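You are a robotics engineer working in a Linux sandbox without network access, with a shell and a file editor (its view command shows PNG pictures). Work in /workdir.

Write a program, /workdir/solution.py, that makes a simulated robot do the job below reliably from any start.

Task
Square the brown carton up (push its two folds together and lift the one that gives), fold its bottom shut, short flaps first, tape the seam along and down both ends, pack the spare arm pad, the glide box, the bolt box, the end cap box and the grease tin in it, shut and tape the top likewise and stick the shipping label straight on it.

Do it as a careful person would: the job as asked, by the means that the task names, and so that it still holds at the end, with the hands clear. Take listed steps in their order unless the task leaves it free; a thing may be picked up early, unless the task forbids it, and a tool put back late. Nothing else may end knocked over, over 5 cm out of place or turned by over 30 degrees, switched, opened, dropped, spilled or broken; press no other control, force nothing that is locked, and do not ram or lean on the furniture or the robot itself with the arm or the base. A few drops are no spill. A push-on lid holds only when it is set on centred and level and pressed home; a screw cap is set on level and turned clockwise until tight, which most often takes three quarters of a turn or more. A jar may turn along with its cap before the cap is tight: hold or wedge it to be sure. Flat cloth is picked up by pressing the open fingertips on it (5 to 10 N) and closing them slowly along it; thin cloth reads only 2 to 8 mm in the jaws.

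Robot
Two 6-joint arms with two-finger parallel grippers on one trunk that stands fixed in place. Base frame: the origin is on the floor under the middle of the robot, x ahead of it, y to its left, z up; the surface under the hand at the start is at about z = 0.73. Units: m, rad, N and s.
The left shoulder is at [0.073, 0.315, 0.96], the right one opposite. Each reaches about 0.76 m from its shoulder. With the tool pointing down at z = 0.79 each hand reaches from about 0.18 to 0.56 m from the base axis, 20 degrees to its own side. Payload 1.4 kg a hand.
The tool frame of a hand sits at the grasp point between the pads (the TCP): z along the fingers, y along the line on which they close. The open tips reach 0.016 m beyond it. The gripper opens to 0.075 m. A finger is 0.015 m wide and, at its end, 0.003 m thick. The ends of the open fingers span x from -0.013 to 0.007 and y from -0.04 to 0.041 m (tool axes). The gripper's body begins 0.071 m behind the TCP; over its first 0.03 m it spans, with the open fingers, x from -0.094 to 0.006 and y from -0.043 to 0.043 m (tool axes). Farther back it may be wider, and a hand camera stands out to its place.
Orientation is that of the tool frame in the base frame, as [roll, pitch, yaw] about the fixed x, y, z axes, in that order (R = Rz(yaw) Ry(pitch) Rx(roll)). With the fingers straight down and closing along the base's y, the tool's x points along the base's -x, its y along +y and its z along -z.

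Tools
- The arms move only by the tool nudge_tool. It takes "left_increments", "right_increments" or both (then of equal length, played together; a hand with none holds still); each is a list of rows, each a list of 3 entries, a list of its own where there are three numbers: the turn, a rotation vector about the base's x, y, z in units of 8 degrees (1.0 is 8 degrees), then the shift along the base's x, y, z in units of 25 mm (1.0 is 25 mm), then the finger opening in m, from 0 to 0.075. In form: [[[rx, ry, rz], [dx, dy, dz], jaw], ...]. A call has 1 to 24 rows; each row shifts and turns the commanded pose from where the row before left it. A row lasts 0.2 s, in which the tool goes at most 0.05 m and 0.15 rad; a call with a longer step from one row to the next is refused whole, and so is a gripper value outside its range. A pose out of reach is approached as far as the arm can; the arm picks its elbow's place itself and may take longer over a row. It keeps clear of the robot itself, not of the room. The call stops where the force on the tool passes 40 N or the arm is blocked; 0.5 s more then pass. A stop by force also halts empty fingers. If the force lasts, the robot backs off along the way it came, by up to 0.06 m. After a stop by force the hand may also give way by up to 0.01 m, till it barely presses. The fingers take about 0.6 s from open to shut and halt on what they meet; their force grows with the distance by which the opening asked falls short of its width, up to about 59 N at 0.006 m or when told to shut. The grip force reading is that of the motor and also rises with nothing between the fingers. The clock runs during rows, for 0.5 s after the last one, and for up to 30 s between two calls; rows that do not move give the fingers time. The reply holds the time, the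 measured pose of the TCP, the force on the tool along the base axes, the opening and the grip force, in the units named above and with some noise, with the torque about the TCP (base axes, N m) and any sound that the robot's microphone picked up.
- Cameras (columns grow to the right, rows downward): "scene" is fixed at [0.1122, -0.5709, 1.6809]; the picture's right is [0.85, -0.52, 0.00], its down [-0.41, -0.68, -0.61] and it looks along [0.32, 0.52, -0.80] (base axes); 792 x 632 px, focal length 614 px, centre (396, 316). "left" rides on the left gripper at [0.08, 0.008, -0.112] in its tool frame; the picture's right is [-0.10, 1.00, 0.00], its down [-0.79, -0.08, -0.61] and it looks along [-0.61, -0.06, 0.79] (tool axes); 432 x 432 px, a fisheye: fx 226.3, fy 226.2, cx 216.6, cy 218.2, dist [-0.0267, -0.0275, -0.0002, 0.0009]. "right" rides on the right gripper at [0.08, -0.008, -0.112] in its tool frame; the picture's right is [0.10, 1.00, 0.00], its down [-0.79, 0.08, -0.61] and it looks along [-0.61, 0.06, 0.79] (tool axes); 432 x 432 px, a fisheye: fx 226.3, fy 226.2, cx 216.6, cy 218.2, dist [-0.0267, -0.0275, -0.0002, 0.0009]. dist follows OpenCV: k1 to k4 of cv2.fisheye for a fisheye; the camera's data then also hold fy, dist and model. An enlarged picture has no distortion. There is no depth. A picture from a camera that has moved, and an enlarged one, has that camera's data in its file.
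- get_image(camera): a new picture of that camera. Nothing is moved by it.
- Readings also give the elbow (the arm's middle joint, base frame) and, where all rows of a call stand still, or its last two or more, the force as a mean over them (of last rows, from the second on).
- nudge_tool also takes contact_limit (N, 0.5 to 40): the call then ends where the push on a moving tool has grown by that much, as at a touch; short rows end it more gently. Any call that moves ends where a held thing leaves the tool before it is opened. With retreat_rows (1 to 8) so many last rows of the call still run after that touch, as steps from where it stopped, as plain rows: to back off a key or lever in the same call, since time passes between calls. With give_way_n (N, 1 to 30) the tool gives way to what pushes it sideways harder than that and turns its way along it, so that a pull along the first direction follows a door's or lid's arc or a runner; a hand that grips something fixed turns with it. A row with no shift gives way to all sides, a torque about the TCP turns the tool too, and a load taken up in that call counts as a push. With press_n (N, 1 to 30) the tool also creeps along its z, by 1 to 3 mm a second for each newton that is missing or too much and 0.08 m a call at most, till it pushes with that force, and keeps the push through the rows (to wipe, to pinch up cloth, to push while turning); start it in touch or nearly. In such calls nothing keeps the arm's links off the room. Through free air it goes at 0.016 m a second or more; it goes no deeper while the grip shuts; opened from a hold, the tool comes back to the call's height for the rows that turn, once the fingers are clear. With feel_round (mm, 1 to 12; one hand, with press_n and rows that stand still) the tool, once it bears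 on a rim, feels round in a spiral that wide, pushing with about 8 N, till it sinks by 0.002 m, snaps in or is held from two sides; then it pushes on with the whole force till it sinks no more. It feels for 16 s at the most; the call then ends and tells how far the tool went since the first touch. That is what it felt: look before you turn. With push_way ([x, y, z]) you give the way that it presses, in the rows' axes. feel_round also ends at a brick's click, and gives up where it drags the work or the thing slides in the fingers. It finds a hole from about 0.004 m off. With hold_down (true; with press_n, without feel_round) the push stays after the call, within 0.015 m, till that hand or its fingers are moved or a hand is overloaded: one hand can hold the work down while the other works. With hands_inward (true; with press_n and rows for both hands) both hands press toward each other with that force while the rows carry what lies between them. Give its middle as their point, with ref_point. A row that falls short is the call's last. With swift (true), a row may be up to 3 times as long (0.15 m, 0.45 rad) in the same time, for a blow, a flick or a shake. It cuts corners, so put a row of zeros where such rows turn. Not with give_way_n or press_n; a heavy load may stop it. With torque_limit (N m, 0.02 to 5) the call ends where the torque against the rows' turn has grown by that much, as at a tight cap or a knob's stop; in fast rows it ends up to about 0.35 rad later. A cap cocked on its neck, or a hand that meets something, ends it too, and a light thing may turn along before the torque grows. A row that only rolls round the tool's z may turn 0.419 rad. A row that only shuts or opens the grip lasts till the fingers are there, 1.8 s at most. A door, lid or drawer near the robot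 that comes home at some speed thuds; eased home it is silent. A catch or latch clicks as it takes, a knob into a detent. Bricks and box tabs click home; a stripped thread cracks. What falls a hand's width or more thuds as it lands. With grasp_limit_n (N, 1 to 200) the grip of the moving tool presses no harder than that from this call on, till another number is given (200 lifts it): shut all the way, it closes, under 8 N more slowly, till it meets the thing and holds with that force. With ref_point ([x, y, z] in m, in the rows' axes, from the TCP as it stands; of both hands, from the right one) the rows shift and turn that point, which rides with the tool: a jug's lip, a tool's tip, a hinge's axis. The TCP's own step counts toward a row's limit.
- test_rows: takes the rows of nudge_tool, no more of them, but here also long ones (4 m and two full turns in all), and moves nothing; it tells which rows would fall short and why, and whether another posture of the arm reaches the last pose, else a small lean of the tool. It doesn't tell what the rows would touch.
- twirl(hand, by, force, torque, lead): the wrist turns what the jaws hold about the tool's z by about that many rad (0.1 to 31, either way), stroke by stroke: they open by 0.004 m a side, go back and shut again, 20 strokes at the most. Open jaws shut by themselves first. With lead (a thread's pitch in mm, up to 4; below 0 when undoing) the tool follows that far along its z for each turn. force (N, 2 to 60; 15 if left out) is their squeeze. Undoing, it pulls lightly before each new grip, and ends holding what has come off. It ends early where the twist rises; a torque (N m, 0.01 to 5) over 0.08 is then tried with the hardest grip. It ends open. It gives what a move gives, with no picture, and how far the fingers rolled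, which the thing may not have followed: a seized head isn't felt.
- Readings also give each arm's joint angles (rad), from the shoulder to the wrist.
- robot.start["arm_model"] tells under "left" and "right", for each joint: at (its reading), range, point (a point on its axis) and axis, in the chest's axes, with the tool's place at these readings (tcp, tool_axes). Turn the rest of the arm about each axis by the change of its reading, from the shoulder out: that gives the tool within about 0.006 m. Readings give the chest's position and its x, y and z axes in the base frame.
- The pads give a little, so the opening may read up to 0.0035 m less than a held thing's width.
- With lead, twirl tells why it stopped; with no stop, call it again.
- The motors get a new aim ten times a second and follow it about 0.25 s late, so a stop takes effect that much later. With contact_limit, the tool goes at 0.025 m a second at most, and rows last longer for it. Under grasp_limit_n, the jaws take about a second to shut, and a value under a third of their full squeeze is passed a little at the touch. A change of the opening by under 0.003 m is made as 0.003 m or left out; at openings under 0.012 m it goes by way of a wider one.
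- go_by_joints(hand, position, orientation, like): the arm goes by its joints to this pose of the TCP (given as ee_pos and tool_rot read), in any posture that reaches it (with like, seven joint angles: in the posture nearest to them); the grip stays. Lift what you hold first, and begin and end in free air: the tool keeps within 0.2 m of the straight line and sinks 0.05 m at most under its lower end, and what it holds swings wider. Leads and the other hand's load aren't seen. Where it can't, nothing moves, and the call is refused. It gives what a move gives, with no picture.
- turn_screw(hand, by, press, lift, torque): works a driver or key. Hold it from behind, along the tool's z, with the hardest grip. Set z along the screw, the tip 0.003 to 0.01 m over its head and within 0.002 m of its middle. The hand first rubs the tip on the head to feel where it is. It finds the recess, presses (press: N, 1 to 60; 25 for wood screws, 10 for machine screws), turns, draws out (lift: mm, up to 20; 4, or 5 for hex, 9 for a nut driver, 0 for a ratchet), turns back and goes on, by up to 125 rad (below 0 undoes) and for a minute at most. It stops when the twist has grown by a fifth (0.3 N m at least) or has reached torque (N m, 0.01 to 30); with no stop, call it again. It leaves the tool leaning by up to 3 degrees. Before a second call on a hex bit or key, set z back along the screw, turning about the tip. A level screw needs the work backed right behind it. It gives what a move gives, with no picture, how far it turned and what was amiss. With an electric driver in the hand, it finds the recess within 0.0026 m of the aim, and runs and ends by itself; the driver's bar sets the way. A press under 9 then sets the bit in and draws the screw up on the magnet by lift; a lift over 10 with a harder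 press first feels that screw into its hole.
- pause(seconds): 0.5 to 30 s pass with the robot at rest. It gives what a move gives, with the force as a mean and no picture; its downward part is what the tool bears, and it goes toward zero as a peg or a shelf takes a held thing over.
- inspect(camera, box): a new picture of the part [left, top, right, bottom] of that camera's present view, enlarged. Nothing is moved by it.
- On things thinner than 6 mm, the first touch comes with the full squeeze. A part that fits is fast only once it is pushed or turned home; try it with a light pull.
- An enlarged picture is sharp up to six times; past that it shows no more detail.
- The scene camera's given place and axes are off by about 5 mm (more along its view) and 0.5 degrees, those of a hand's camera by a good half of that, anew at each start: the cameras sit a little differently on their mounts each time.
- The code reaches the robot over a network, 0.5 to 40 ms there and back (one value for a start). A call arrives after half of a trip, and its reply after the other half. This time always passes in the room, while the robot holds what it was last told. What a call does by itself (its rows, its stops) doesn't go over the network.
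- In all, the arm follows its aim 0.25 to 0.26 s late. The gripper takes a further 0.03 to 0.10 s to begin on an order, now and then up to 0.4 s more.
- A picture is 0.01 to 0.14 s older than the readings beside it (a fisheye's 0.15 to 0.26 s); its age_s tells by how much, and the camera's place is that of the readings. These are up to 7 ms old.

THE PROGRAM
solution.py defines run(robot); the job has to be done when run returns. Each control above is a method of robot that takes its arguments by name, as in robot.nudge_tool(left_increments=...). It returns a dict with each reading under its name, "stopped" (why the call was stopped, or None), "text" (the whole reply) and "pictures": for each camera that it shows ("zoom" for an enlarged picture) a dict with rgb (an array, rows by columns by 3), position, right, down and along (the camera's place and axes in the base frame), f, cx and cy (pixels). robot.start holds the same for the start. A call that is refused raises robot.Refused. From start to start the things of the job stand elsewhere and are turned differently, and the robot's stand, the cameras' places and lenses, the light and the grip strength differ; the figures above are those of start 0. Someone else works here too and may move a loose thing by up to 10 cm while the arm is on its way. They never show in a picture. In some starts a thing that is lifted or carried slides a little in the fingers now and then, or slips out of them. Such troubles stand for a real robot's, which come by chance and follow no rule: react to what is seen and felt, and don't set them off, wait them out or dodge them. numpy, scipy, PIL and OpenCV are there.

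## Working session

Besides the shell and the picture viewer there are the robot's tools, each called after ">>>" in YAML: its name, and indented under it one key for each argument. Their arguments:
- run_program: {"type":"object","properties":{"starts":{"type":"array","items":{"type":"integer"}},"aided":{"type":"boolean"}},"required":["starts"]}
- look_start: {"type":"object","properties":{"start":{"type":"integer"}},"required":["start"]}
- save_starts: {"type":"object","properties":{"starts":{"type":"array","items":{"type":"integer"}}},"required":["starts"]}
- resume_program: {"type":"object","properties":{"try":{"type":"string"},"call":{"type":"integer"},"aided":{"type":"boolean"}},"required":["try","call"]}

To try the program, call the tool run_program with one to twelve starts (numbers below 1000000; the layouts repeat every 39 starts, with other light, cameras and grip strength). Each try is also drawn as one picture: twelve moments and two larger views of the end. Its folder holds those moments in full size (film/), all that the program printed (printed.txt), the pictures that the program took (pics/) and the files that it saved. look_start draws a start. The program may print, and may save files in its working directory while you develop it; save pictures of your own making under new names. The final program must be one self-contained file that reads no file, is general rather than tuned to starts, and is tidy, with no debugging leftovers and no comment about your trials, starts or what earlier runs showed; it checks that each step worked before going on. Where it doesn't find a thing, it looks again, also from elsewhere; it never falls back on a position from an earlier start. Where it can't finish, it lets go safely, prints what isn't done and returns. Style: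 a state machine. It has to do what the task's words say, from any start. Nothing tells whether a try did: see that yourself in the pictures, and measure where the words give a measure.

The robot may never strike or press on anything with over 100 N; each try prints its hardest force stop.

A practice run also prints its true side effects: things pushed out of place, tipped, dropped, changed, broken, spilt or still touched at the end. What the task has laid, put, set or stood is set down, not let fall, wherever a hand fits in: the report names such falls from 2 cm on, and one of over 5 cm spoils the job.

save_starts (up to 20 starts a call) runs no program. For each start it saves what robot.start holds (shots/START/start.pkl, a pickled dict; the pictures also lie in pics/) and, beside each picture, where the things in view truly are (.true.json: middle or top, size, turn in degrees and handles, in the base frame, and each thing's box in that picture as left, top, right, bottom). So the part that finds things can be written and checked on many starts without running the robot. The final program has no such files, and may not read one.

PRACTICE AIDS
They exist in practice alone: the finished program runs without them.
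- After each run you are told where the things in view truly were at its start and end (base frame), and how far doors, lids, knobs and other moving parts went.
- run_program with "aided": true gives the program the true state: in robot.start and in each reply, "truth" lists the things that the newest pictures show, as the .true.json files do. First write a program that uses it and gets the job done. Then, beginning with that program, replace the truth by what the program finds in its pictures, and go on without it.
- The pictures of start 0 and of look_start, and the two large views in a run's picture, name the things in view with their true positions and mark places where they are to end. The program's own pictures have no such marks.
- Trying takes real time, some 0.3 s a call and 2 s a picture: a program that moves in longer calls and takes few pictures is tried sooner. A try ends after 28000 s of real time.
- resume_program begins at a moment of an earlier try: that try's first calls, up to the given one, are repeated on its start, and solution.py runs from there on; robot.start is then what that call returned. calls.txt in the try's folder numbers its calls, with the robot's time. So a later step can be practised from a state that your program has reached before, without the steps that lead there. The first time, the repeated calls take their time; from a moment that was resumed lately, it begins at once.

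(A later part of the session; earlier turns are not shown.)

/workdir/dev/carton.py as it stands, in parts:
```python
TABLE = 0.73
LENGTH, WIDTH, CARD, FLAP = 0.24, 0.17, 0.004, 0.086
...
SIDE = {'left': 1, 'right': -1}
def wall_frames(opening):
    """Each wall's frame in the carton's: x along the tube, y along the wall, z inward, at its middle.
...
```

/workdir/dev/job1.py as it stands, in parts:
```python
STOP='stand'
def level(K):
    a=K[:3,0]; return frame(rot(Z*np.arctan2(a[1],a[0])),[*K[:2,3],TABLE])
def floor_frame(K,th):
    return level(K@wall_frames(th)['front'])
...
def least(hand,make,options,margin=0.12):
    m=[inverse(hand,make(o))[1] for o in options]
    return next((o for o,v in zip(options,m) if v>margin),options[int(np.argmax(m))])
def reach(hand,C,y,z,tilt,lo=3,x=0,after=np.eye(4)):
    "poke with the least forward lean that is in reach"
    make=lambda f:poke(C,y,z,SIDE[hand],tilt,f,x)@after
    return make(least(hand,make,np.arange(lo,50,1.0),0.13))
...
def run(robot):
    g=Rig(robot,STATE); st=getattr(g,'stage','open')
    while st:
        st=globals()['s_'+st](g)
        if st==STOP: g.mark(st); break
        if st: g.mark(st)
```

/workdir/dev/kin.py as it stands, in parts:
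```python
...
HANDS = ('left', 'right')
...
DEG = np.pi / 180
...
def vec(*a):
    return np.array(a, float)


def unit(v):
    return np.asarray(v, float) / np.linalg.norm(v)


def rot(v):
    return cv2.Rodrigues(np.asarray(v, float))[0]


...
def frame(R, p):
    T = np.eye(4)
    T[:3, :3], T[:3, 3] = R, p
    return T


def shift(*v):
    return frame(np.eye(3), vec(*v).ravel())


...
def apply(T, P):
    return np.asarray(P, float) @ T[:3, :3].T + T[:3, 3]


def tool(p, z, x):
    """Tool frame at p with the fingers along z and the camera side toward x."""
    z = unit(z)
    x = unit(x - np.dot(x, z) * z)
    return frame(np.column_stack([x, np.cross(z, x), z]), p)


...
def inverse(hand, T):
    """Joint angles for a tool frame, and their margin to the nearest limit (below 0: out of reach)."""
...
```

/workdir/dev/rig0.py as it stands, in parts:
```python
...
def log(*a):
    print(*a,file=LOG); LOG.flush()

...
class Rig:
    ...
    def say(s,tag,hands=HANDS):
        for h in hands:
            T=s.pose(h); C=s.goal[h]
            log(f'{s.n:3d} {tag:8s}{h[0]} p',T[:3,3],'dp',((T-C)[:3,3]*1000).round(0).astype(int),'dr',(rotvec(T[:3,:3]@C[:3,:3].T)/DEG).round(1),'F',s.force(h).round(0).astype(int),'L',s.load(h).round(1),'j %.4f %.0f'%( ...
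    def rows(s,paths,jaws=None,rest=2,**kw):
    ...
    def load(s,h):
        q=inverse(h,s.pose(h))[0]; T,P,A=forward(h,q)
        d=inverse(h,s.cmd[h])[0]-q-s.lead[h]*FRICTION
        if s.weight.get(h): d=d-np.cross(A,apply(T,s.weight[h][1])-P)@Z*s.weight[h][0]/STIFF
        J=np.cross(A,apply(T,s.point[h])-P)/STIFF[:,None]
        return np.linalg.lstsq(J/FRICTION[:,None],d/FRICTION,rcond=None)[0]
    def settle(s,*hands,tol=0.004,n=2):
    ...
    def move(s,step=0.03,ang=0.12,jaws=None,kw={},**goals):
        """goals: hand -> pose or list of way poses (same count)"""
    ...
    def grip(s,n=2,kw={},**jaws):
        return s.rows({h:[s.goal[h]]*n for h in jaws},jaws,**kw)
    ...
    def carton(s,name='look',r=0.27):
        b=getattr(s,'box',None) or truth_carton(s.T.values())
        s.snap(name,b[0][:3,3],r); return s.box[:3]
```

```bash
cd /workdir; cat dev/rig0.py dev/eye0.py dev/job1.py dev/mk.py dev/l dev/v
```

```text
import pickle, time
np.set_printoptions(precision=3,suppress=True,linewidth=170)
LOG=open('log.txt','w')
def log(*a):
    print(*a,file=LOG); LOG.flush()

def project(cam,P):
    P=np.atleast_2d(P)-cam['position']
    x,y,z=P@cam['right'],P@cam['down'],P@cam['along']
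    if cam.get('model')=='fisheye':
        r=np.hypot(x,y)+1e-12; t=np.arctan2(r,z); k=cam['dist']
        d=t*(1+k[0]*t**2+k[1]*t**4+k[2]*t**6+k[3]*t**8)
        return np.column_stack([cam['cx']+cam['f']*d*x/r,cam['cy']+cam['fy']*d*y/r])
    return np.column_stack([cam['cx']+cam['f']*x/z,cam['cy']+cam['f']*y/z])

def tip(p,z,x): return tool(vec(*p)-0.016*unit(z),z,vec(*x))
WATCH=['brown carton','brown carton inside']
STIFF=vec(80,80,80,10,10,10)
FRICTION=vec(0.006,0.021,0.0165,0.017,0.02,0.014)
class Rig:
    def __init__(s,robot,state=None):
        s.robot=robot; s.last=robot.start; s.n=0; s.T={}; s.hist=[]; s.k=0; s.marks={}; s.mount={}
        if state: s.__dict__.update(state)
        else:
            s.cmd={h:read_pose(s.last,h) for h in HANDS}
            s.jaw={h:0.075 for h in HANDS}; s.goal=dict(s.cmd); s.push={h:np.zeros(3) for h in HANDS}; s.pushed=dict(s.push); s.weight={}; s.point={h:vec(0,0,0.014) for h in HANDS}; s.lead={h:np.zeros(6) for h in HANDS}; s.bias={h:np.zeros(6) for h in HANDS}
            pic=(robot.start.get('pictures') or {}).get('scene') or s.call('get_image',camera='scene')['pictures']['scene']
            s.scene={k:v for k,v in pic.items() if k!='rgb'}; s.size=pic['rgb'].shape[:2]
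            s.take(robot.start)
    def mark(s,name,**kw):
        s.call('pause',seconds=0.5)
        st=dict(cmd={h:s.cmd[h].copy() for h in HANDS},jaw=dict(s.jaw),goal=s.goal,push=s.push,pushed=s.pushed,weight=s.weight,point=s.point,lead=s.lead,bias=s.bias,scene=s.scene,size=s.size,T=dict(s.T),n=s.n,box=getattr(s,'box',None),stage=name,mount=s.mount,**kw)
        s.marks[name]=pickle.loads(pickle.dumps(st)); pickle.dump(s.marks,open('marks.pkl','wb')); log('MARK',name,'call',s.n)
    def take(s,r):
        for t in r.get('truth') or []: s.T[t['name']]=dict(t,at=s.n)
    def call(s,name,**kw):
        s.n+=1
        r=getattr(s.robot,name)(**kw)
        if 'left_ee_pos' in r: s.last=r
        if name in('get_image','inspect'): s.take(r)
        odd={k:v for k,v in r.items() if not(k.startswith('left_') or k.startswith('right_') or k.startswith('chest') or 'stops so far' in k or 'joints allow' in k or 'times; it' in k or k in('text','clock','pictures','truth','taken')) and v is not None}
        if odd: log('   !',s.n,name,str(odd)[:200])
        return r
    def pose(s,h): return read_pose(s.last,h)
    def force(s,h): return np.array(s.last.get(h+'_mean force',s.last[h+'_contact_force']))
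    def say(s,tag,hands=HANDS):
        for h in hands:
            T=s.pose(h); C=s.goal[h]
            log(f'{s.n:3d} {tag:8s}{h[0]} p',T[:3,3],'dp',((T-C)[:3,3]*1000).round(0).astype(int),'dr',(rotvec(T[:3,:3]@C[:3,:3].T)/DEG).round(1),'F',s.force(h).round(0).astype(int),'L',s.load(h).round(1),'j %.4f %.0f'%(s.last[h+'_opening'],s.last[h+'_finger_force']))
    def rows(s,paths,jaws=None,rest=2,**kw):
        paths={h:list(p)+[p[-1]]*rest for h,p in paths.items()}
        n=max(len(p) for p in paths.values()); plan={h:[] for h in paths}; warned=0
        q={h:inverse(h,s.goal[h])[0] for h in paths}; prev={h:s.cmd[h] for h in paths}; lead={h:s.lead[h].copy() for h in paths}
        for k in range(n):
            nxt={}
            for h,p in paths.items():
                T=p[min(k,len(p)-1)]; qn,m=inverse(h,T)
                if m<0 and not warned: warned=1; log('   unreachable',h,k,qn)
                lead[h]=np.clip(lead[h]+(qn-q[h])/0.004,-1,1); q[h]=qn
                j=(jaws or {}).get(h,s.jaw[h]); j=j[min(k,len(j)-1)] if np.ndim(j) else j
                nxt[h]=forward(h,np.clip(qn+lead[h]*FRICTION+s.bias[h]+s.offset(h,qn,(k+1)/max(1,min(n-rest,4))),JOINT_LOW+0.004,JOINT_HIGH-0.004))[0],j,T,lead[h].copy()
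            m=max(1,*[int(np.ceil(max(np.linalg.norm((nxt[h][0]-prev[h])[:3,3])/0.049,np.linalg.norm(rotvec(nxt[h][0][:3,:3]@prev[h][:3,:3].T))/0.148))) for h in paths])
            for h in paths:
                plan[h]+=[(blend(prev[h],nxt[h][0],(i+1)/m),)+nxt[h][1:] for i in range(m)]; prev[h]=nxt[h][0]
        for h in paths: s.pushed[h]=s.push[h].copy()
        n=len(plan[h]); size=int(np.ceil(n/np.ceil(n/24)))
        for i in range(0,n,size):
            args={}
            for h,p in plan.items():
                rows=[]
                for T,j,goal,ld in p[i:i+size]:
                    rows.append([(rotvec(T[:3,:3]@s.cmd[h][:3,:3].T)/(8*DEG)).tolist(),((T-s.cmd[h])[:3,3]/0.025).tolist(),float(j)])
                    s.cmd[h],s.jaw[h],s.goal[h],s.lead[h]=T,j,goal,ld
                args[h+'_increments']=rows
            r=s.call('nudge_tool',**args,**kw)
            s.hist.append((dict(s.cmd),{k:v for k,v in r.items() if k not in('text','truth')})); pickle.dump(s.hist,open('hist.pkl','wb'))
            if r['stopped']:
                for h in paths: s.cmd[h]=s.goal[h]=s.pose(h); s.lead[h]=np.zeros(6); s.bias[h]=np.zeros(6)
                break
        return r
    def offset(s,h,q,u=1):
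        T,P,A=forward(h,q); F=s.pushed[h]+min(u,1)*(s.push[h]-s.pushed[h])
        tau=np.cross(A,apply(T,s.point[h])-P)@F
        if s.weight.get(h): tau=tau+np.cross(A,apply(T,s.weight[h][1])-P)@Z*s.weight[h][0]
        return tau/STIFF
    def load(s,h):
        q=inverse(h,s.pose(h))[0]; T,P,A=forward(h,q)
        d=inverse(h,s.cmd[h])[0]-q-s.lead[h]*FRICTION
        if s.weight.get(h): d=d-np.cross(A,apply(T,s.weight[h][1])-P)@Z*s.weight[h][0]/STIFF
        J=np.cross(A,apply(T,s.point[h])-P)/STIFF[:,None]
        return np.linalg.lstsq(J/FRICTION[:,None],d/FRICTION,rcond=None)[0]
    def settle(s,*hands,tol=0.004,n=2):
        for _ in range(n):
            todo={}
            for h in hands:
                e=inverse(h,s.goal[h])[0]-inverse(h,s.pose(h))[0]; off=np.abs(e)>tol
                if off.any():
                    same=off&(np.sign(e)*s.lead[h]>0.5)
                    s.bias[h]=s.bias[h]+np.where(off,np.where(same,1,0.7)*e,0)
                    s.lead[h]=np.where(off,np.sign(e),s.lead[h]); todo[h]=[s.goal[h]]
            if not todo: return
            s.rows(todo)
    def move(s,step=0.03,ang=0.12,jaws=None,kw={},**goals):
        """goals: hand -> pose or list of way poses (same count)"""
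        goals={h:(g if isinstance(g,list) else [g]) for h,g in goals.items()}
        paths={h:[] for h in goals}; prev={h:s.goal[h] for h in goals}
        for k in range(max(len(g) for g in goals.values())):
            nxt={h:g[min(k,len(g)-1)] for h,g in goals.items()}
            n=max(1,*[int(np.ceil(max(np.linalg.norm((nxt[h]-prev[h])[:3,3])/step,np.linalg.norm(rotvec(nxt[h][:3,:3]@prev[h][:3,:3].T))/ang)-1e-6)) for h in goals])
            for h in goals: paths[h]+=[blend(prev[h],nxt[h],(i+1)/n) for i in range(n)]
            prev=nxt
        return s.rows(paths,jaws,**kw)
    def swing(s,jaws=None,**goals):
        """joint-space move"""
        qs={h:[inverse(h,s.goal[h])[0]]+[inverse(h,t)[0] for t in (g if isinstance(g,list) else [g])] for h,g in goals.items()}
        W={h:[forward(h,a+(b-a)*u)[0] for a,b in zip(q,q[1:]) for u in np.linspace(0,1,201)[1:]] for h,q in qs.items()}
        paths={}
        for h,w in W.items():
            p=[]; prev=s.goal[h]
            for a,b in zip(w,w[1:]):
                if np.linalg.norm((b-prev)[:3,3])>0.04 or np.linalg.norm(rotvec(b[:3,:3]@prev[:3,:3].T))>0.14: p.append(a); prev=a
            paths[h]=p+[w[-1]]
        return s.rows(paths,jaws)
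    def grip(s,n=2,kw={},**jaws):
        return s.rows({h:[s.goal[h]]*n for h in jaws},jaws,**kw)
    def snap(s,name,at=None,r=0.25,cam='scene'):
        if cam!='scene' or at is None:
            rep=s.call('get_image',camera=cam); p=rep['pictures'][cam]
        else:
            c=project(s.scene,at)[0]; h=s.scene['f']*r/((at-s.scene['position'])@s.scene['along']); H,W=s.size
            w=min(h*W/H,W/2); h=min(h,H/2); x=np.clip(c[0],w,W-w); y=np.clip(c[1],h,H-h)
            rep=s.call('inspect',camera='scene',box=[int(x-w),int(y-h),int(x+w),int(y+h)]); p=rep['pictures']['zoom']
        s.k+=1; f=f's{s.k:02d}_{name}'
        cv2.imwrite(f+'.png',p['rgb'][:,:,::-1])
        pickle.dump(dict(cam={k:v for k,v in p.items() if k!='rgb'},truth=rep.get('truth'),last={k:v for k,v in s.last.items() if k not in('pictures','truth')},cmd=dict(s.cmd)),open(f+'.pkl','wb'))
        if rep.get('truth'):
            s.box=truth_carton(rep['truth'],getattr(s,'box',None))
            log('    ',f,show_carton(s.box) if s.box else '')
        return p
    def carton(s,name='look',r=0.27):
        b=getattr(s,'box',None) or truth_carton(s.T.values())
        s.snap(name,b[0][:3,3],r); return s.box[:3]
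from scipy import ndimage
def ray(cam,u):
    x,y=(u[0]-cam['cx'])/cam['f'],(u[1]-cam['cy'])/cam.get('fy',cam['f']); z=1
    if cam.get('model')=='fisheye':
        d=np.hypot(x,y)+1e-9; t=d; k=cam['dist']
        for _ in range(8): t=d/(1+k[0]*t**2+k[1]*t**4+k[2]*t**6+k[3]*t**8)
        x,y,z=x/d*np.sin(t),y/d*np.sin(t),np.cos(t)
    return unit(x*np.array(cam['right'])+y*np.array(cam['down'])+z*np.array(cam['along']))
def sample(img,uv):
    return np.stack([ndimage.map_coordinates(img[...,c].astype(float),[uv[:,1],uv[:,0]],order=1,mode='nearest') for c in range(3)],-1)
def hand_view(g,h):
    p=dict(g.call('get_image',camera=h)['pictures'][h]); p['position']=np.array(p['position'])+g.pose(h)[:3,:3]@g.mount.get(h,np.zeros(3)); return p
def calibrate(g,h):
    "closed jaws, bright background"
    T=g.pose(h); A=apply(T,[0.006,0,0.0155]); p=g.call('get_image',camera=h)['pictures'][h]; u=project(p,A)[0]
    z=g.call('inspect',camera=h,box=[int(u[0]-30),int(u[1]-24),int(u[0]+30),int(u[1]+36)])['pictures']['zoom']
    G=cv2.GaussianBlur(z['rgb'][...,0].astype(np.float32),(0,0),1.5); H,W=G.shape
    dark=np.median(G[-20:,W//2-30:W//2+30]); light=np.median(G[:60]); lab,_=ndimage.label(G<dark+0.4*(light-dark)); m=lab==np.bincount(lab[-10:,W//2-40:W//2+40].ravel())[1:].argmax()+1
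    top=np.nonzero(m.any(1))[0][0]; x=np.nonzero(m[top+8:top+16])[1].mean()
    r=ray(z,(x,top)); d=A-z['position']; e=d-r*(d@r); g.mount[h]=T[:3,:3].T@e; log('mount',h,g.mount[h]*1000)
def fold_edge(g,h,C,y,z):
    "where the silhouette of the fold is, in C's y"
    p=hand_view(g,h); s=SIDE[h]; d=np.arange(-0.025,0.025,0.0004); xs=np.linspace(-0.04,-0.012,10)
    P=np.array([[x,y+s*k,z] for x in xs for k in d]); c=sample(p['rgb'],project(p,apply(C,P))).reshape(len(xs),len(d),3).mean(0)
    ch=(c[:,0]-c[:,2])/c.sum(1); lo=ch[20:].min(); i=20+np.argmax(ch[20:]<(np.median(ch[:20])+lo)/2)
    return y+s*d[i]
STOP='stand'
def level(K):
    a=K[:3,0]; return frame(rot(Z*np.arctan2(a[1],a[0])),[*K[:2,3],TABLE])
def floor_frame(K,th):
    return level(K@wall_frames(th)['front'])
def poke(C,y,z,side,tilt,fw=15,x=0):
    return C@tip([x,y,z],[np.tan(fw*DEG),-side*np.tan(tilt*DEG),-1],[-1,0,0])
def least(hand,make,options,margin=0.12):
    m=[inverse(hand,make(o))[1] for o in options]
    return next((o for o,v in zip(options,m) if v>margin),options[int(np.argmax(m))])
def reach(hand,C,y,z,tilt,lo=3,x=0,after=np.eye(4)):
    "poke with the least forward lean that is in reach"
    make=lambda f:poke(C,y,z,SIDE[hand],tilt,f,x)@after
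    return make(least(hand,make,np.arange(lo,50,1.0),0.13))
def corner(a): return vec(-0.12-WIDTH*np.cos(a*DEG)-CARD*np.sin(a*DEG),0.008+WIDTH*np.sin(a*DEG))
def s_open(g):
    K,th,_=g.carton(); C=floor_frame(K,th); b=C[:3,1]; x=float(np.clip(0.5-apply(C,[0,-0.3,0])[0],-0.025,0))
    P=lambda h:apply(inv(C)@g.pose(h),0.016*Z)
    L=lambda y,z:reach('left',C,y,z,30,3,x); R=lambda y,z,t=0:reach('right',C,y,z,t,6,x)
    if not g.mount:
        g.swing(left=L(0.12,0.07),right=R(-0.23,0.08),jaws=dict(left=0,right=0)); calibrate(g,'left'); calibrate(g,'right')
    g.move(left=L(0.13,0.025),right=R(-0.299,0.03)); g.settle(*HANDS)
    el=fold_edge(g,'left',C@shift(x,0,0),0.12,0.002)-0.12; er=fold_edge(g,'right',C@shift(x,0,0),-0.29,0.012)+0.29; log('edges',round(el,4),round(er,4))
    g.move(left=L(0.128+el,0.02),right=R(-0.299+er,0.025)); g.settle(*HANDS)
    g.move(left=L(0.128+el,-0.005),right=R(-0.299+er,-0.005),step=0.008)
    zl,zr=P('left')[2],P('right')[2]+0.001
    g.push['left']=-3*Z
    g.move(left=g.goal['left'],right=R(-0.28+er,zr),step=0.005); yl,yr=P('left')[1],P('right')[1]; log('clamp %.4f %.4f %.4f z %.4f %.4f'%(yl-el,yr-er,yl-yr,zl,zr))
    def press(f,a):
        g.push['left']=-3*Z-f*b; g.push['right']=f*b
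        y,z=corner(a)-corner(2)+[yr+0.00033*f,zr]
        return dict(left=L(yl-0.00033*f,zl-0.003),right=R(y,z))
    gap=lambda:np.linalg.norm(P('left')-P('right'))-yl+yr
    def note(tag):
        K,t,_=g.carton(tag); log('   ',tag,g.load('left').round(1),g.load('right').round(1),'open %.1f'%(t/DEG),'gap %.1f'%(1000*gap()),'tilt %.1f'%(K[2,1]/DEG),'y %.3f'%apply(inv(C),floor_frame(K,t)[:3,3])[1]); return t/DEG
    def run_way(way,step=0.012): g.move(step=step,**{h:[w[h] for w in way] for h in HANDS})
    for f,a in ((5,2),(10,3),(10,11),(15,11),(20,11),(25,12),(30,12)):
        g.move(step=0.008,**press(f,a))
        if gap()<-0.012-0.001*f: log('slip'); return
        if f>10 and note('f%d'%f)>5: break
    for f,a in ((20,16),(12,22),(5,35)): g.move(step=0.008,**press(f,a))
    if note('gave')<10: return
    run_way([press(2,a) for a in range(40,86,5)]); note('upright')
    run_way([press(0,a) for a in range(80,20,-10)],0.025)
    C=C@shift(0,yl-el-0.126,0); Cl=C@shift(0,el,0); C=C@shift(0,er,0); down=shift(0,-0.07,0)
    def vee(a,C=C,dz=0,dy=0):
        t=np.interp(a,[40,90],[25,32]); y,z=corner(a)+[dy,dz]
        return reach('right',C,y+0.03*np.cos(t*DEG)+0.06*np.sin(t*DEG)**2/np.cos(t*DEG)*np.interp(a,[60,90],[1,0]),z-0.03*np.sin(t*DEG),t,15,x)
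    g.move(right=[R(-0.30,0.085,15),R(-0.30,0.13,25)])
    g.move(right=reach('right',C,-0.275,0.12,25,15,x),jaws=dict(right=0.06))
    g.move(right=vee(15,dy=-0.025),step=0.015)
    g.move(right=vee(15,dy=0.005),step=0.01); g.push['right']=3*b
    g.rows(dict(right=[vee(a) for a in range(18,62,4)]))
    g.push['right']=1.5*b-2*Z
    g.rows(dict(right=[vee(a) for a in range(62,91,4)])); note('90')
    g.push['left']=0*Z; g.push['right']=1.5*b-1*Z; C1=C@down
    g.move(left=reach('left',Cl,0.126,0.018,30,13,x),right=vee(90),step=0.008)
    g.move(left=reach('left',Cl@down,0.122,0.018,30,13,x),right=vee(90,C1),step=0.012)
    g.push['right']=1.5*b-3*Z; g.move(right=vee(92,C1))
    g.move(left=[reach('left',C1,0.17,0.05,30,18,x),reach('left',C1,0.25,0.22,30,25)]); note('leftoff')
    def top(a,dz=0,w=0.075):
        t=np.interp(a,[92,115],[32,14]); y,z=corner(a)
        return reach('right',C1,y+0.06*np.cos(32*DEG),z+dz,t,15,x,shift(0,w/2,0))
    g.rows(dict(right=[top(92,0,w) for w in (0.065,0.07,0.075)]),dict(right=[0.065,0.07,0.075]))
    g.rows(dict(right=[top(a) for a in range(95,113,3)])); note('112')
    g.push['right']=-0.5*Z
    g.rows(dict(right=[top(a) for a in range(116,141,3)])); note('over')
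    g.push['right']=0*Z
    g.rows(dict(right=[top(a,0.008) for a in range(136,102,-4)]+[top(100,0.03),top(100,0.07)])); note('free')
    return 'stand'
def run(robot):
    g=Rig(robot,STATE); st=getattr(g,'stage','open')
    while st:
        st=globals()['s_'+st](g)
        if st==STOP: g.mark(st); break
        if st: g.mark(st)
"""mk.py exp.py [run mark]: build solution.py for an experiment"""
import sys,pickle,base64,os
d=os.path.dirname(os.path.abspath(__file__))
src=open(d+'/kin.py').read()+'\n'+open(d+'/carton.py').read()+open(d+'/truth.py').read()+open(d+'/gun.py').read()+open(d+'/rig0.py').read()+open(d+'/eye0.py').read()+'\nSTATE=None\n'
if len(sys.argv)>2:
    import glob
    run=glob.glob(d+'/../runs/%s*'%sys.argv[2])[0]
    st=pickle.load(open(run+'/marks.pkl','rb'))[sys.argv[3]]
    src+='import base64\nSTATE=pickle.loads(base64.b64decode(%r))\n'%base64.b64encode(pickle.dumps(st))
    print('resume',os.path.basename(run),'call',st['n'])
src+=open(sys.argv[1]).read()
compile(src,'solution.py','exec')
open(d+'/../solution.py','w').write(src)
#!/bin/bash
# l n [width]: logs of the last n runs without snapshot lines
for r in $(ls -dtr /workdir/runs/* | tail -${1:-1}); do echo $r; grep -v '^     s[0-9]' $r/log.txt | cut -c1-${2:-200}; done
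#!/bin/bash
# v cols scale [glob] : montage of last run's snaps + log
R=$(ls -d /workdir/runs/* | tail -1); [ -n "$RUN" ] && R=$(ls -d /workdir/runs/$RUN*| head -1)
cd $R; echo $R; [ -z "$Q" ] && cat log.txt | cut -c1-260
python3 /workdir/dev/montage.py /workdir/view/m.png ${1:-3} ${2:-0.5} $(eval ls ${3:-s*.png})
```

View /workdir/start0/pics/000_scene.png

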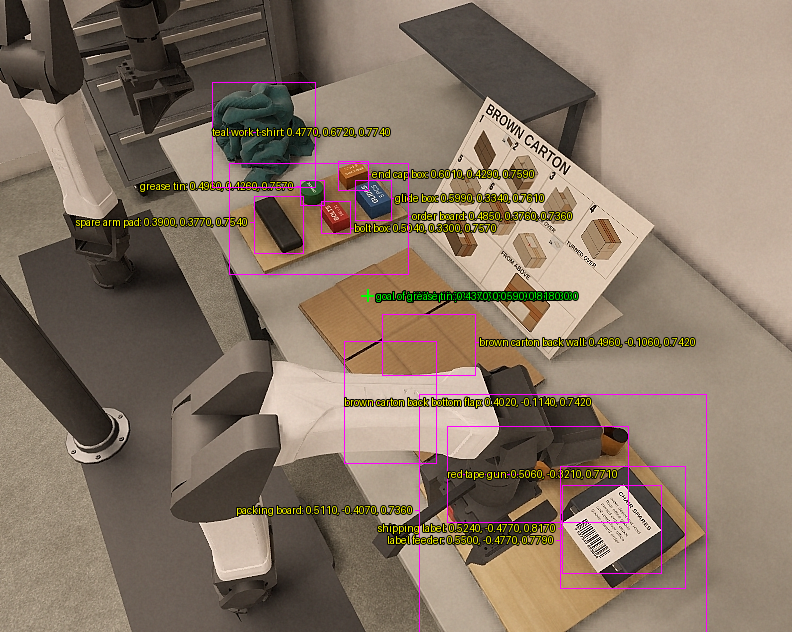

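```bash
cd /workdir; ls runs; cat runs/030*/log.txt | cut -c1-220; cat dev/job0.py; python3 -c "
import json
for t in json.load(open('shots/5/pics/000_scene.true.json'))['things']: print(t)" | cut -c1-420
```

```text
002_start1
003_start1
004_start5
005_start5
006_start5
007_start4
008_start4
009_start1
010_start1
011_start1
012_start4
013_start4
014_start4
015_start4
016_start5
017_start5
018_start5
019_start5
020_start5
021_start5
022_start4
023_start5
024_start5
025_start5
026_start12
026_start17
026_start6
027_start6
028_start6
029_start12
029_start17
030_start5
     s01_look K [ 0.44  -0.06   0.737] a[1. 0. 0.] b[-0.  1.  0.] open 2 bot:0/0/0/? top:0/0/0/?
mount left [-0.848 -0.196 -0.493]
mount right [-0.809  0.922 -0.516]
edges -0.0002 -0.0002
clamp 0.1282 -0.2847 0.4129 z 0.0020 0.0008
     s02_f15 K [ 0.44  -0.051  0.746] a[ 1.   -0.01 -0.  ] b[0.01 1.   0.  ] open 8 bot:0/0/0/-0 top:0/0/0/?
    f15 [  0.6 -16.8  -6.9] [ 0.3 15.3  1.3] open 8.2 gap -11.7 tilt 0.0 y 0.008
     s03_gave K [ 0.441 -0.041  0.778] a[ 1.   -0.01 -0.  ] b[0.01 1.   0.  ] open 32 bot:0/0/0/-0 top:0/0/0/?
    gave [-0.  -5.7 -5.3] [0.2 5.9 1.4] open 31.5 gap -19.6 tilt 0.2 y 0.007
     s04_upright K [0.443 0.022 0.819] a[1.   0.02 0.  ] b[-0.02  1.    0.01] open 86 bot:0/0/0/-0 top:0/0/0/-0
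    upright [-0.  -2.6 -4.9] [-0.2  2.4 -2.1] open 85.7 gap -103.9 tilt 0.6 y 0.004
     s05_90 K [0.443 0.029 0.82 ] a[1.   0.02 0.  ] b[-0.02  1.    0.02] open 90 bot:0/0/0/-0 top:0/0/0/-0
    90 [-0.  -1.3 -5.4] [ 0.9  2.4 -4. ] open 89.8 gap -135.3 tilt 1.0 y 0.004
     s06_leftoff K [ 0.447 -0.032  0.818] a[1.   0.05 0.  ] b[-0.05  1.    0.  ] open 89 bot:0/0/0/-0 top:0/0/0/-0
    leftoff [-0.1 -0.2 -0.2] [-0.1  1.5 -4.8] open 88.9 gap -71.0 tilt 0.1 y -0.057
     s07_112 K [0.441 0.023 0.778] a[1.   0.01 0.  ] b[-0.01  1.    0.  ] open 32 bot:0/0/0/-0 top:0/0/0/-0
    112 [ 0.1 -0.5 -0.6] [ 0.1 -0.2  0.1] open 31.5 gap -182.9 tilt 0.1 y 0.069
     s08_over K [0.441 0.023 0.778] a[1.   0.01 0.  ] b[-0.01  1.    0.  ] open 32 bot:0/0/0/-0 top:0/0/0/-0
    over [ 0.2 -0.6 -0.9] [ 0.2  0.2 -0.3] open 31.5 gap -230.5 tilt 0.1 y 0.069
     s09_free K [0.441 0.023 0.778] a[1.   0.01 0.  ] b[-0.01  1.    0.  ] open 32 bot:0/0/0/-0 top:0/0/0/-0
    free [ 0.3 -0.8 -1.2] [-0.2  0.3  0.4] open 31.5 gap -151.2 tilt 0.1 y 0.069
MARK stand call 48
STOP='stand'
def level(K):
    a=K[:3,0]; return frame(rot(Z*np.arctan2(a[1],a[0])),[*K[:2,3],TABLE])
def floor_frame(K,th):
    return level(K@wall_frames(th)['front']@np.diag([1.,1,1,1]))
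def poke(C,y,z,side,tilt,fw=15,x=0):
    return C@tip([x,y,z],[np.tan(fw*DEG),-side*np.tan(tilt*DEG),-1],[-1,0,0])
def s_open(g):
    K,th,_=g.carton(); C=floor_frame(K,th); Q=lambda *a,**k:poke(C,*a,**k); b=C[:3,1]
    g.swing(left=Q(0.135,0.12,1,30),right=Q(-0.31,0.14,-1,20),jaws=dict(left=0,right=0))
    g.move(left=Q(0.135,0,1,30),right=Q(-0.305,0.002,-1,20))
    g.push['left']=-4*Z-3*b; g.push['right']=b*6
    g.move(left=Q(0.132,0,1,30),right=Q(-0.295,0.002,-1,20),step=0.004); g.say('pushed')
    def gap(): return np.linalg.norm(apply(g.pose('left'),0.014*Z)-apply(g.pose('right'),0.014*Z))
    def arc(th): 
        r=0.172-0.03*min(th/60,1)
        return Q(-0.12-r*np.cos(th*DEG),0.002+r*np.sin(th*DEG),-1,20+25*min(th/60,1))
    th0=0; log('gap',gap())
    for th,f in ((9,7),(18,10),(18,13),(18,16),(30,6),(45,2),(60,0),(90,0)):
        g.push['right']=b*f; g.push['left']=-4*Z-max(f-3,0)*b
        g.rows(dict(left=[g.goal['left']],right=[arc(u) for u in np.arange(th0+3,th+1,3)] or [arc(th)]*2)); th0=th
        g.say('arc'); log('gap',gap()); K,t,_=g.carton()
        if th==30 and t<10*DEG: return
    return 'crease'
def s_crease(g):
    K,th,_=g.carton(); C=floor_frame(K,th); Q=lambda *a,**k:poke(C,*a,**k)
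    def top(a,dz=0): return Q(-0.04-WIDTH*np.cos(a),0.004+0.004*np.sin(a)+WIDTH*np.sin(a)+dz,1,25)
    def sweep(a,b): g.rows(dict(left=[top(u) for u in np.linspace(a,b,int(abs(a-b)/DEG/4)+2)]))
    g.push['left']=0*Z
    g.move(left=[Q(0.16,0.04,1,30),Q(0.16,0.21,1,30),top(th,0.03)])
    g.push['left']=-3*Z; g.move(left=top(th),step=0.008)
    g.move(right=[shift(*(-0.04*C[:3,1]+0.02*Z))@g.goal['right'],Q(-0.25,0.22,-1,30)])
    sweep(th,110*DEG); g.push['left']=-1*Z; sweep(110*DEG,137*DEG); g.say('over',['left']); g.carton('over')
    g.push['left']=0*Z
    g.move(left=Q(0.04,0.23,1,25),step=0.012); g.carton('free')
    return 'stand'
def s_stand(g):
    K,th,_=g.carton(); C=level(K); W=wall_frames(th)
    def pinch(h,phi,depth=0.022):
        z=vec(np.cos(phi*DEG),0,-np.sin(phi*DEG))
        return C@tip([-0.133+depth,SIDE[h]*0.122,K[2,3]-TABLE],z,-Z-0.3*X)
    phi={h:next(p for p in range(20,60,5) if inverse(h,pinch(h,p,-0.03))[1]>0.05) for h in HANDS}; log(phi)
    g.swing(jaws=dict(left=0.05,right=0.05),**{h:[shift(0,0,0.1)@pinch(h,55,-0.08),pinch(h,phi[h],-0.03)] for h in HANDS}); g.settle(*HANDS); g.say('before'); g.carton('before')
    g.move(step=0.012,**{h:pinch(h,phi[h]) for h in HANDS}); g.carton('in')
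    g.grip(n=5,left=0,right=0,kw=dict(grasp_limit_n=20)); g.say('pinch'); g.carton('pinch')
    P0=apply(C,[-0.111,0,K[2,3]-TABLE]); G={h:inv(frame(C[:3,:3],P0))@g.goal[h] for h in HANDS}
    def hold(rho,x,y,dz=0):
        rho*=DEG; z=TABLE+0.248*np.sin(rho)+0.089*np.cos(rho)+dz
        return {h:frame(rot(Y*rho),[x,y,z])@G[h] for h in HANDS}
    way=[hold(r,P0[0]+(0.33-P0[0])*r/68,P0[1]*(1-r/68),0.015) for r in np.linspace(8,68,11)]
    g.move(**{h:[w[h] for w in way] for h in HANDS}); g.say('up'); g.carton('up')
    g.mark('up')
    g.grip(n=5,left=0,right=0,kw=dict(grasp_limit_n=2)); g.say('loose'); g.carton('loose')
    g.move(step=0.006,**{h:shift(0.03,0,-0.03)@g.goal[h] for h in HANDS}); g.say('down'); g.carton('down')
    g.grip(n=3,left=0.05,right=0.05); g.carton('let')
    return None
def run(robot):
    g=Rig(robot,STATE); st=getattr(g,'stage','open')
    while st:
        st=globals()['s_'+st](g)
        if st==STOP: g.mark(st); break
        if st: g.mark(st)
{'name': 'brown carton', 'centre': [0.44, 0.025, 0.732], 'size': [0.24, 0.101, 0.004], 'yaw': -90.0, 'tilt': 0, 'foot_top_z': [0.73, 0.733], 'box': [353, 402, 494, 494]}
{'name': 'spare arm pad', 'centre': [0.52, 0.318, 0.754], 'size': [0.16, 0.05, 0.024], 'yaw': 90.0, 'tilt': 0, 'foot_top_z': [0.742, 0.766], 'box': [178, 465, 298, 583]}
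{'name': 'brown carton inside', 'top': [0.395, 0.025, 0.818], 'size': [0.228, 0.158], 'yaw': -90.0}
{'name': 'glide box', 'centre': [0.73, 0.278, 0.761], 'size': [0.075, 0.05, 0.038], 'yaw': 90.0, 'tilt': 0, 'foot_top_z': [0.742, 0.78], 'box': [114, 367, 188, 438]}
{'name': 'bolt box', 'centre': [0.635, 0.273, 0.757], 'size': [0.06, 0.04, 0.03], 'yaw': 90.0, 'tilt': 0, 'foot_top_z': [0.742, 0.772], 'box': [173, 412, 232, 472]}
{'name': 'end cap box', 'centre': [0.73, 0.373, 0.759], 'size': [0.055, 0.04, 0.034], 'yaw': 180.0, 'tilt': 0, 'foot_top_z': [0.742, 0.776], 'box': [64, 423, 123, 481]}
{'name': 'grease tin', 'centre': [0.625, 0.368, 0.757], 'size': [0.052, 0.052, 0.03], 'yaw': 90.0, 'tilt': 0, 'foot_top_z': [0.742, 0.772], 'box': [126, 474, 174, 523]}
{'name': 'shipping label', 'centre': [0.535, -0.515, 0.817], 'size': [0.076, 0.114, 0.0], 'yaw': -90.0, 'tilt': 0, 'foot_top_z': [0.816, 0.818]}
{'name': 'brown carton back bottom flap', 'centre': [0.346, -0.145, 0.742], 'handles': [[0.311, -0.184, 0.742]], 'moves': 'turns', 'axis': [0.0, -1.0, 0.0], 'pivot': [0.389, -0.145, 0.742], 'now': 0.0, 'shut_open': [90.0, 0.0], 'box': [494, 299, 636, 437]}
{'name': 'brown carton front bottom flap', 'centre': [0.346, 0.025, 0.732], 'handles': [[0.311, 0.064, 0.732]], 'moves': 'turns', 'axis': [0.0, 1.0, 0.0], 'pivot': [0.389, 0.025, 0.732], 'now': 0.0, 'shut_open': [90.0, 0.0], 'box': [415, 402, 572, 533]}
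{'name': 'brown carton back wall', 'centre': [0.44, -0.145, 0.742], 'moves': 'turns', 'axis': [-1.0, 0.0, 0.0], 'pivot': [0.44, -0.265, 0.74], 'now': 178.0, 'shut_open': [90.0, 0.0], 'box': [433, 268, 587, 403]}
{'name': 'brown carton left bottom flap', 'centre': [0.35, 0.06, 0.739], 'handles': [[0.315, 0.033, 0.74]], 'moves': 'turns', 'axis': [0.0, -1.0, 0.03], 'pivot': [0.393, 0.06, 0.739], 'now': 0.0, 'shut_open': [90.0, 0.0], 'box': [413, 402, 542, 530]}
{'name': 'brown carton left wall', 'centre': [0.44, 0.06, 0.739], 'moves': 'turns', 'axis': [-1.0, 0.0, 0.0], 'pivot': [0.44, -0.025, 0.74], 'now': 2.0, 'shut_open': [90.0, 0.0], 'box': [355, 364, 490, 491]}
{'name': 'brown carton back top flap', 'centre': [0.534, -0.145, 0.742], 'handles': [[0.569, -0.145, 0.742]], 'moves': 'turns', 'axis': [0.0, 1.0, 0.0], 'pivot': [0.491, -0.145, 0.742], 'now': 0.0, 'shut_open': [90.0, 0.0], 'box': [389, 239, 513, 361]}
{'name': 'brown carton front top flap', 'centre': [0.534, 0.025, 0.732], 'handles': [[0.569, 0.025, 0.732]], 'moves': 'turns', 'axis': [0.0, -1.0, 0.0], 'pivot': [0.491, 0.025, 0.732], 'now': 0.0, 'shut_open': [90.0, 0.0], 'box': [308, 332, 435, 446]}
{'name': 'brown carton left top flap', 'centre': [0.53, 0.06, 0.739], 'handles': [[0.565, 0.06, 0.739]], 'moves': 'turns', 'axis': [0.0, 1.0, -0.03], 'pivot': [0.487, 0.06, 0.739], 'now': 0.0, 'shut_open': [90.0, 0.0], 'box': [310, 334, 434, 446]}
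```

```bash
cd /workdir/dev; cat > scan7.py <<'E'
exec(open('kin.py').read()); exec(open('carton.py').read())
def tip(p,z,x): return tool(vec(*p)-0.016*unit(z),z,vec(*x))
def pinch(C,h,phi,depth=0.022,hz=0.089):
    z=vec(np.cos(phi*DEG),0,-np.sin(phi*DEG))
    return C@tip([-0.133+depth,SIDE[h]*0.122,hz],z,-Z-0.3*X)
for hd in (0,15):
  print('heading',hd,' cols y',np.arange(-.1,.16,.05).round(2))
  for x in (.38,.42,.46,.5,.54,.58):
    row=[]
    for y in np.arange(-.1,.16,.05):
        C=frame(rot(Z*hd*DEG),[x,y,TABLE])
        row.append('/'.join('%2d'%next((p for p in range(0,80,2) if min(inverse(h,pinch(C,h,p,d))[1] for d in(-0.02,0.025))>0.08),99) for h in HANDS))
    print(x,'  '.join(row))
E
python3 scan7.py; cd ..; python3 - <<'E'
import json
for n in range(20):
    T={t['name']:t for c in ('scene','left','right') for t in json.load(open(f'shots/{n}/pics/000_{c}.true.json'))['things']}
    f=lambda k:('%.2f %5.2f %4.0f'%(*(T[k].get('centre') or T[k]['top'])[:2],T[k]['yaw']) if k in T else '-'*15)
    print('%2d'%n,'in',f('brown carton inside'),'| ord',f('order board'),'| pack',f('packing board'),'| gun',f('red tape gun'),'| lab',f('shipping label'))
E
```

```text
heading 0  cols y [-0.1  -0.05  0.    0.05  0.1   0.15]
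0.38  8/50   8/36   8/ 8  36/ 8  50/ 8  56/ 8
0.42  6/46   8/36  14/14  36/ 8  46/ 6  52/ 6
0.46  6/42  10/32  14/14  32/10  42/ 6  46/ 4
0.5  6/34  10/24  14/14  24/10  34/ 6  38/ 4
0.54  6/24  10/18  14/14  18/10  24/ 6  28/ 4
0.58  6/18  10/16  14/14  16/10  18/ 6  20/ 2
heading 15  cols y [-0.1  -0.05  0.    0.05  0.1   0.15]
0.38 32/52  32/50  32/42  32/30  30/14  44/10
0.42 24/46  22/44  22/38  20/26  18/16  40/12
0.46 14/38  12/36  10/30   8/20  14/16  38/12
0.5  8/28   8/26   6/20   8/18  14/14  32/10
0.54  6/20   4/20   6/18   8/16  12/14  22/10
0.58  2/18   2/16   6/16   8/14  12/10  16/ 8
 0 in 0.44  0.06  -85 | ord 0.48  0.38   89 | pack 0.51 -0.41  -91 | gun 0.51 -0.32   -1 | lab 0.52 -0.48  -91
 1 in 0.40  0.04 -100 | ord --------------- | pack 0.52 -0.42  -83 | gun 0.50 -0.33    7 | lab 0.54 -0.48  -83
 2 in 0.37  0.02  -82 | ord --------------- | pack --------------- | gun --------------- | lab 0.53 -0.49  -86
 3 in 0.45  0.07  -90 | ord --------------- | pack --------------- | gun --------------- | lab 0.58 -0.47  -90
 4 in 0.41  0.04 -106 | ord 0.50  0.30  -94 | pack --------------- | gun --------------- | lab 0.54 -0.51  -85
 5 in 0.40  0.03  -90 | ord --------------- | pack --------------- | gun --------------- | lab 0.54 -0.52  -90
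 6 in 0.35  0.18  -86 | ord 0.51  0.44  -93 | pack --------------- | gun --------------- | lab 0.53 -0.33  -88
 7 in 0.34 -0.02  -65 | ord 0.41  0.27  -94 | pack --------------- | gun --------------- | lab 0.42 -0.55  -89
 8 in 0.43  0.02  -93 | ord 0.55  0.28  -86 | pack --------------- | gun --------------- | lab 0.55 -0.51  -99
 9 in 0.40  0.14  -87 | ord --------------- | pack --------------- | gun --------------- | lab 0.57 -0.39  -92
10 in 0.37 -0.04  -83 | ord 0.51  0.25 -105 | pack 0.50 -0.49  -92 | gun 0.50 -0.40   -2 | lab 0.52 -0.56  -92
11 in 0.39 -0.04  -73 | ord 0.47  0.24  -94 | pack --------------- | gun --------------- | lab 0.53 -0.55  -86
12 in 0.33 -0.04  -86 | ord 0.43  0.24  -98 | pack --------------- | gun --------------- | lab 0.49 -0.54  -84
13 in 0.38 -0.04  -89 | ord --------------- | pack --------------- | gun --------------- | lab 0.52 -0.55  -91
14 in 0.43  0.08  -99 | ord --------------- | pack --------------- | gun --------------- | lab 0.63 -0.49  -74
15 in 0.45  0.17  -86 | ord 0.54  0.47  -97 | pack --------------- | gun --------------- | lab 0.59 -0.36  -89
16 in 0.47  0.01 -103 | ord --------------- | pack --------------- | gun --------------- | lab 0.59 -0.56  -88
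17 in 0.41  0.08  -57 | ord --------------- | pack --------------- | gun --------------- | lab 0.52 -0.47  -97
18 in 0.39 -0.02  -58 | ord --------------- | pack --------------- | gun --------------- | lab 0.48 -0.56  -90
19 in 0.38  0.18  -85 | ord --------------- | pack --------------- | gun --------------- | lab 0.48 -0.37 -107
```

```bash
cd /workdir/dev; python3 - <<'E'
s=open('job1.py').read()
a=s.index("    g.move(left=[reach('left',C1,0.17,0.05")
b=s.index("def run(robot)")
s=s[:a]+'''    return 'crease'
def s_crease(g):
    K,th,_=g.carton(); C=floor_frame(K,th); b=C[:3,1]
    def top(a,dz=0): return reach('left',C,-0.03-WIDTH*np.cos(a*DEG),0.004+0.004*np.sin(a*DEG)+WIDTH*np.sin(a*DEG)+dz,15,10)
    g.move(left=[reach('left',C,0.16,0.05,30,15),reach('left',C,0.16,0.21,30,15),top(th/DEG,0.03)]); g.carton('leftover')
    g.move(left=top(th/DEG,-0.002),step=0.008); g.push['left']=-4*Z+1*b; g.move(left=g.goal['left']); g.say('press')
    g.push['right']=0*Z
    g.move(right=[shift(*(-0.03*b+0.02*Z))@g.goal['right'],shift(*(-0.09*b+0.07*Z))@g.goal['right']]); g.carton('handed')
    g.rows(dict(left=[top(a) for a in range(92,113,4)])); g.push['left']=-1*Z; g.carton('112')
    g.rows(dict(left=[top(a) for a in range(116,141,4)])); g.say('over',['left']); g.carton('over')
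    g.push['left']=0*Z
    g.rows(dict(left=[top(a,0.006) for a in range(136,102,-4)]+[top(100,0.03),top(100,0.07)])); g.carton('free')
    return 'stand'
def s_stand(g):
    K,th,_=g.carton(); C=level(K); W=wall_frames(th); s=vec(0,-np.cos(th),np.sin(th))
    def pinch(h,phi,depth=0.022):
        z=np.cos(phi*DEG)*X-np.sin(phi*DEG)*s
        return C@tip([-0.133+depth,SIDE[h]*0.122,K[2,3]-TABLE],z,-s-0.3*X)
    phi={h:least(h,lambda p:pinch(h,p,-0.03),range(20,60,2),0.06) for h in HANDS}; log(phi)
    g.move(**{h:reach(h,C,SIDE[h]*0.16,0.24,5,20,-0.12) for h in HANDS},jaws=dict(left=0.05,right=0.05))
    g.move(**{h:[shift(0,0,0.04)@pinch(h,45,-0.06),pinch(h,phi[h],-0.03)] for h in HANDS}); g.settle(*HANDS); g.say('before'); g.carton('before')
    g.move(step=0.012,**{h:pinch(h,phi[h]) for h in HANDS}); g.carton('in')
    g.grip(n=5,left=0,right=0,kw=dict(grasp_limit_n=20)); g.say('pinch'); g.carton('pinch')
    P0=apply(C,[-0.111,0,K[2,3]-TABLE])
    def hold(rho,x,y,dz=0):
        rho*=DEG; z=TABLE+0.248*np.sin(rho)+0.089*np.cos(rho)+dz
        return {h:frame(rot(Y*rho),[x,y,z])@tip([0,SIDE[h]*0.122,0],[np.cos(phi[h]*DEG),0,-np.sin(phi[h]*DEG)],-Z-0.3*X) for h in HANDS}
    way=[hold(r,P0[0]+(0.38-P0[0])*r/60,P0[1]*(1-r/60),0.015) for r in np.linspace(4,60,12)]
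    g.move(**{h:[w[h] for w in way] for h in HANDS}); g.say('up'); g.carton('up')
    g.move(**{h:shift(0,0,0.01)@g.goal[h] for h in HANDS})
    return 'down'
def s_down(g):
    g.grip(n=5,left=0,right=0,kw=dict(grasp_limit_n=3)); g.say('loose'); g.carton('loose')
    g.move(step=0.006,**{h:shift(0.03,0,-0.035)@g.goal[h] for h in HANDS}); g.say('down'); g.carton('down')
    g.grip(n=3,left=0.05,right=0.05); g.carton('let')
    return None
'''+s[b:]
s=s.replace("STOP='stand'","STOP=None").replace("if st==STOP:","if st and st==STOP:")
open('job2.py','w').write(s)
E
cd ..; python3 dev/mk.py dev/job2.py
```

```text
(no output)
```

>>> run_program:
  starts: [5]
  aided: true

```text
start 5: the program ran to its end; ended at 92 s after 73 calls; force stops 0; side effects: spares carton back bottom is still touched; picture: runs/031_start5/film.png
truly, at the start (base frame, m): brown carton middle [0.44, 0.025, 0.732], turned -90.0 degrees; spare arm pad middle [0.52, 0.318, 0.754], turned 90.0 degrees; brown carton inside top [0.395, 0.025, 0.818], turned -90.0 degrees; glide box middle [0.73, 0.278, 0.761], turned 90.0 degrees; bolt box middle [0.635, 0.273, 0.757], turned 90.0 degrees; end cap box middle [0.73, 0.373, 0.759], turned 180.0 degrees; grease tin middle [0.625, 0.368, 0.757], turned 90.0 degrees; shipping label middle [0.535, -0.515, 0.817], turned -90.0 degrees; brown carton back bottom flap middle [0.346, -0.145, 0.742], turned to 0.0 degrees (shut 90.0, open 0.0); brown carton front bottom flap middle [0.346, 0.025, 0.732], turned to 0.0 degrees (shut 90.0, open 0.0); brown carton back wall middle [0.44, -0.145, 0.742], turned to 178.0 degrees (shut 90.0, open 0.0); brown carton left bottom flap middle [0.35, 0.06, 0.739], turned to 0.0 degrees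 (shut 90.0, open 0.0); brown carton left wall middle [0.44, 0.06, 0.739], turned to 2.0 degrees (shut 90.0, open 0.0); brown carton back top flap middle [0.534, -0.145, 0.742], turned to 0.0 degrees (shut 90.0, open 0.0); brown carton front top flap middle [0.534, 0.025, 0.732], turned to 0.0 degrees (shut 90.0, open 0.0); brown carton left top flap middle [0.53, 0.06, 0.739], turned to 0.0 degrees (shut 90.0, open 0.0)
truly, at the end (base frame, m): brown carton middle [0.576, 0.085, 0.732], turned -85.0 degrees; spare arm pad middle [0.52, 0.318, 0.754], turned 90.0 degrees; brown carton inside top [0.531, 0.081, 0.819], turned -85.0 degrees; glide box middle [0.73, 0.278, 0.761], turned 90.0 degrees; bolt box middle [0.635, 0.273, 0.757], turned 90.0 degrees; end cap box middle [0.73, 0.373, 0.759], turned 180.0 degrees; grease tin middle [0.625, 0.368, 0.757], turned 90.0 degrees; shipping label middle [0.535, -0.515, 0.817], turned -90.0 degrees; brown carton back bottom flap middle [0.499, -0.09, 0.765], turned to 1.0 degrees (shut 90.0, open 0.0); brown carton right bottom flap middle [0.506, -0.126, 0.747], turned to -0.3 degrees (shut 90.0, open 0.0); brown carton front bottom flap middle [0.483, 0.076, 0.732], turned to 0.1 degrees (shut 90.0, open 0.0); brown carton left bottom flap middle [0.483, 0.113, 0.751], turned to 0.0 degrees (shut 90.0, open 0.0); brown carton back wall middle [0.592, -0.081, 0.767], turned to 169.7 degrees (shut 90.0, open 0.0); brown carton left wall middle [0.573, 0.122, 0.751], turned to 10.3 degrees (shut 90.0, open 0.0); brown carton back top flap middle [0.685, -0.072, 0.768], turned to -0.6 degrees (shut 90.0, open 0.0); brown carton front top flap middle [0.67, 0.094, 0.733], turned to -0.0 degrees (shut 90.0, open 0.0)
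truly, parts that move: brown carton back bottom flap turns from 90 (shut) to 0 (open) degrees: 0 at the start, 0 to 1.3 on the way, 1 at the end; brown carton front bottom flap turns from 90 (shut) to 0 (open) degrees: 0 at the start, 0 to 0.1 on the way, 0.1 at the end; brown carton back wall turns from 90 (shut) to 0 (open) degrees: 178 at the start, 45 to 178 on the way, 169.7 at the end; brown carton left bottom flap turns from 90 (shut) to 0 (open) degrees: 0 at the start, 0 to 0 on the way, 0 at the end; brown carton left wall turns from 90 (shut) to 0 (open) degrees: 2 at the start, 2 to 135 on the way, 10.3 at the end; brown carton back top flap turns from 90 (shut) to 0 (open) degrees: 0 at the start, -0.6 to 0 on the way, -0.6 at the end; brown carton front top flap turns from 90 (shut) to 0 (open) degrees: 0 at the start, 0 to 0 on the way, -0 at the end; brown carton left top flap turns from 90 (shut) to 0 (open) degrees: 0 at the start, 0 to 0 on the way, 0 at the end
```

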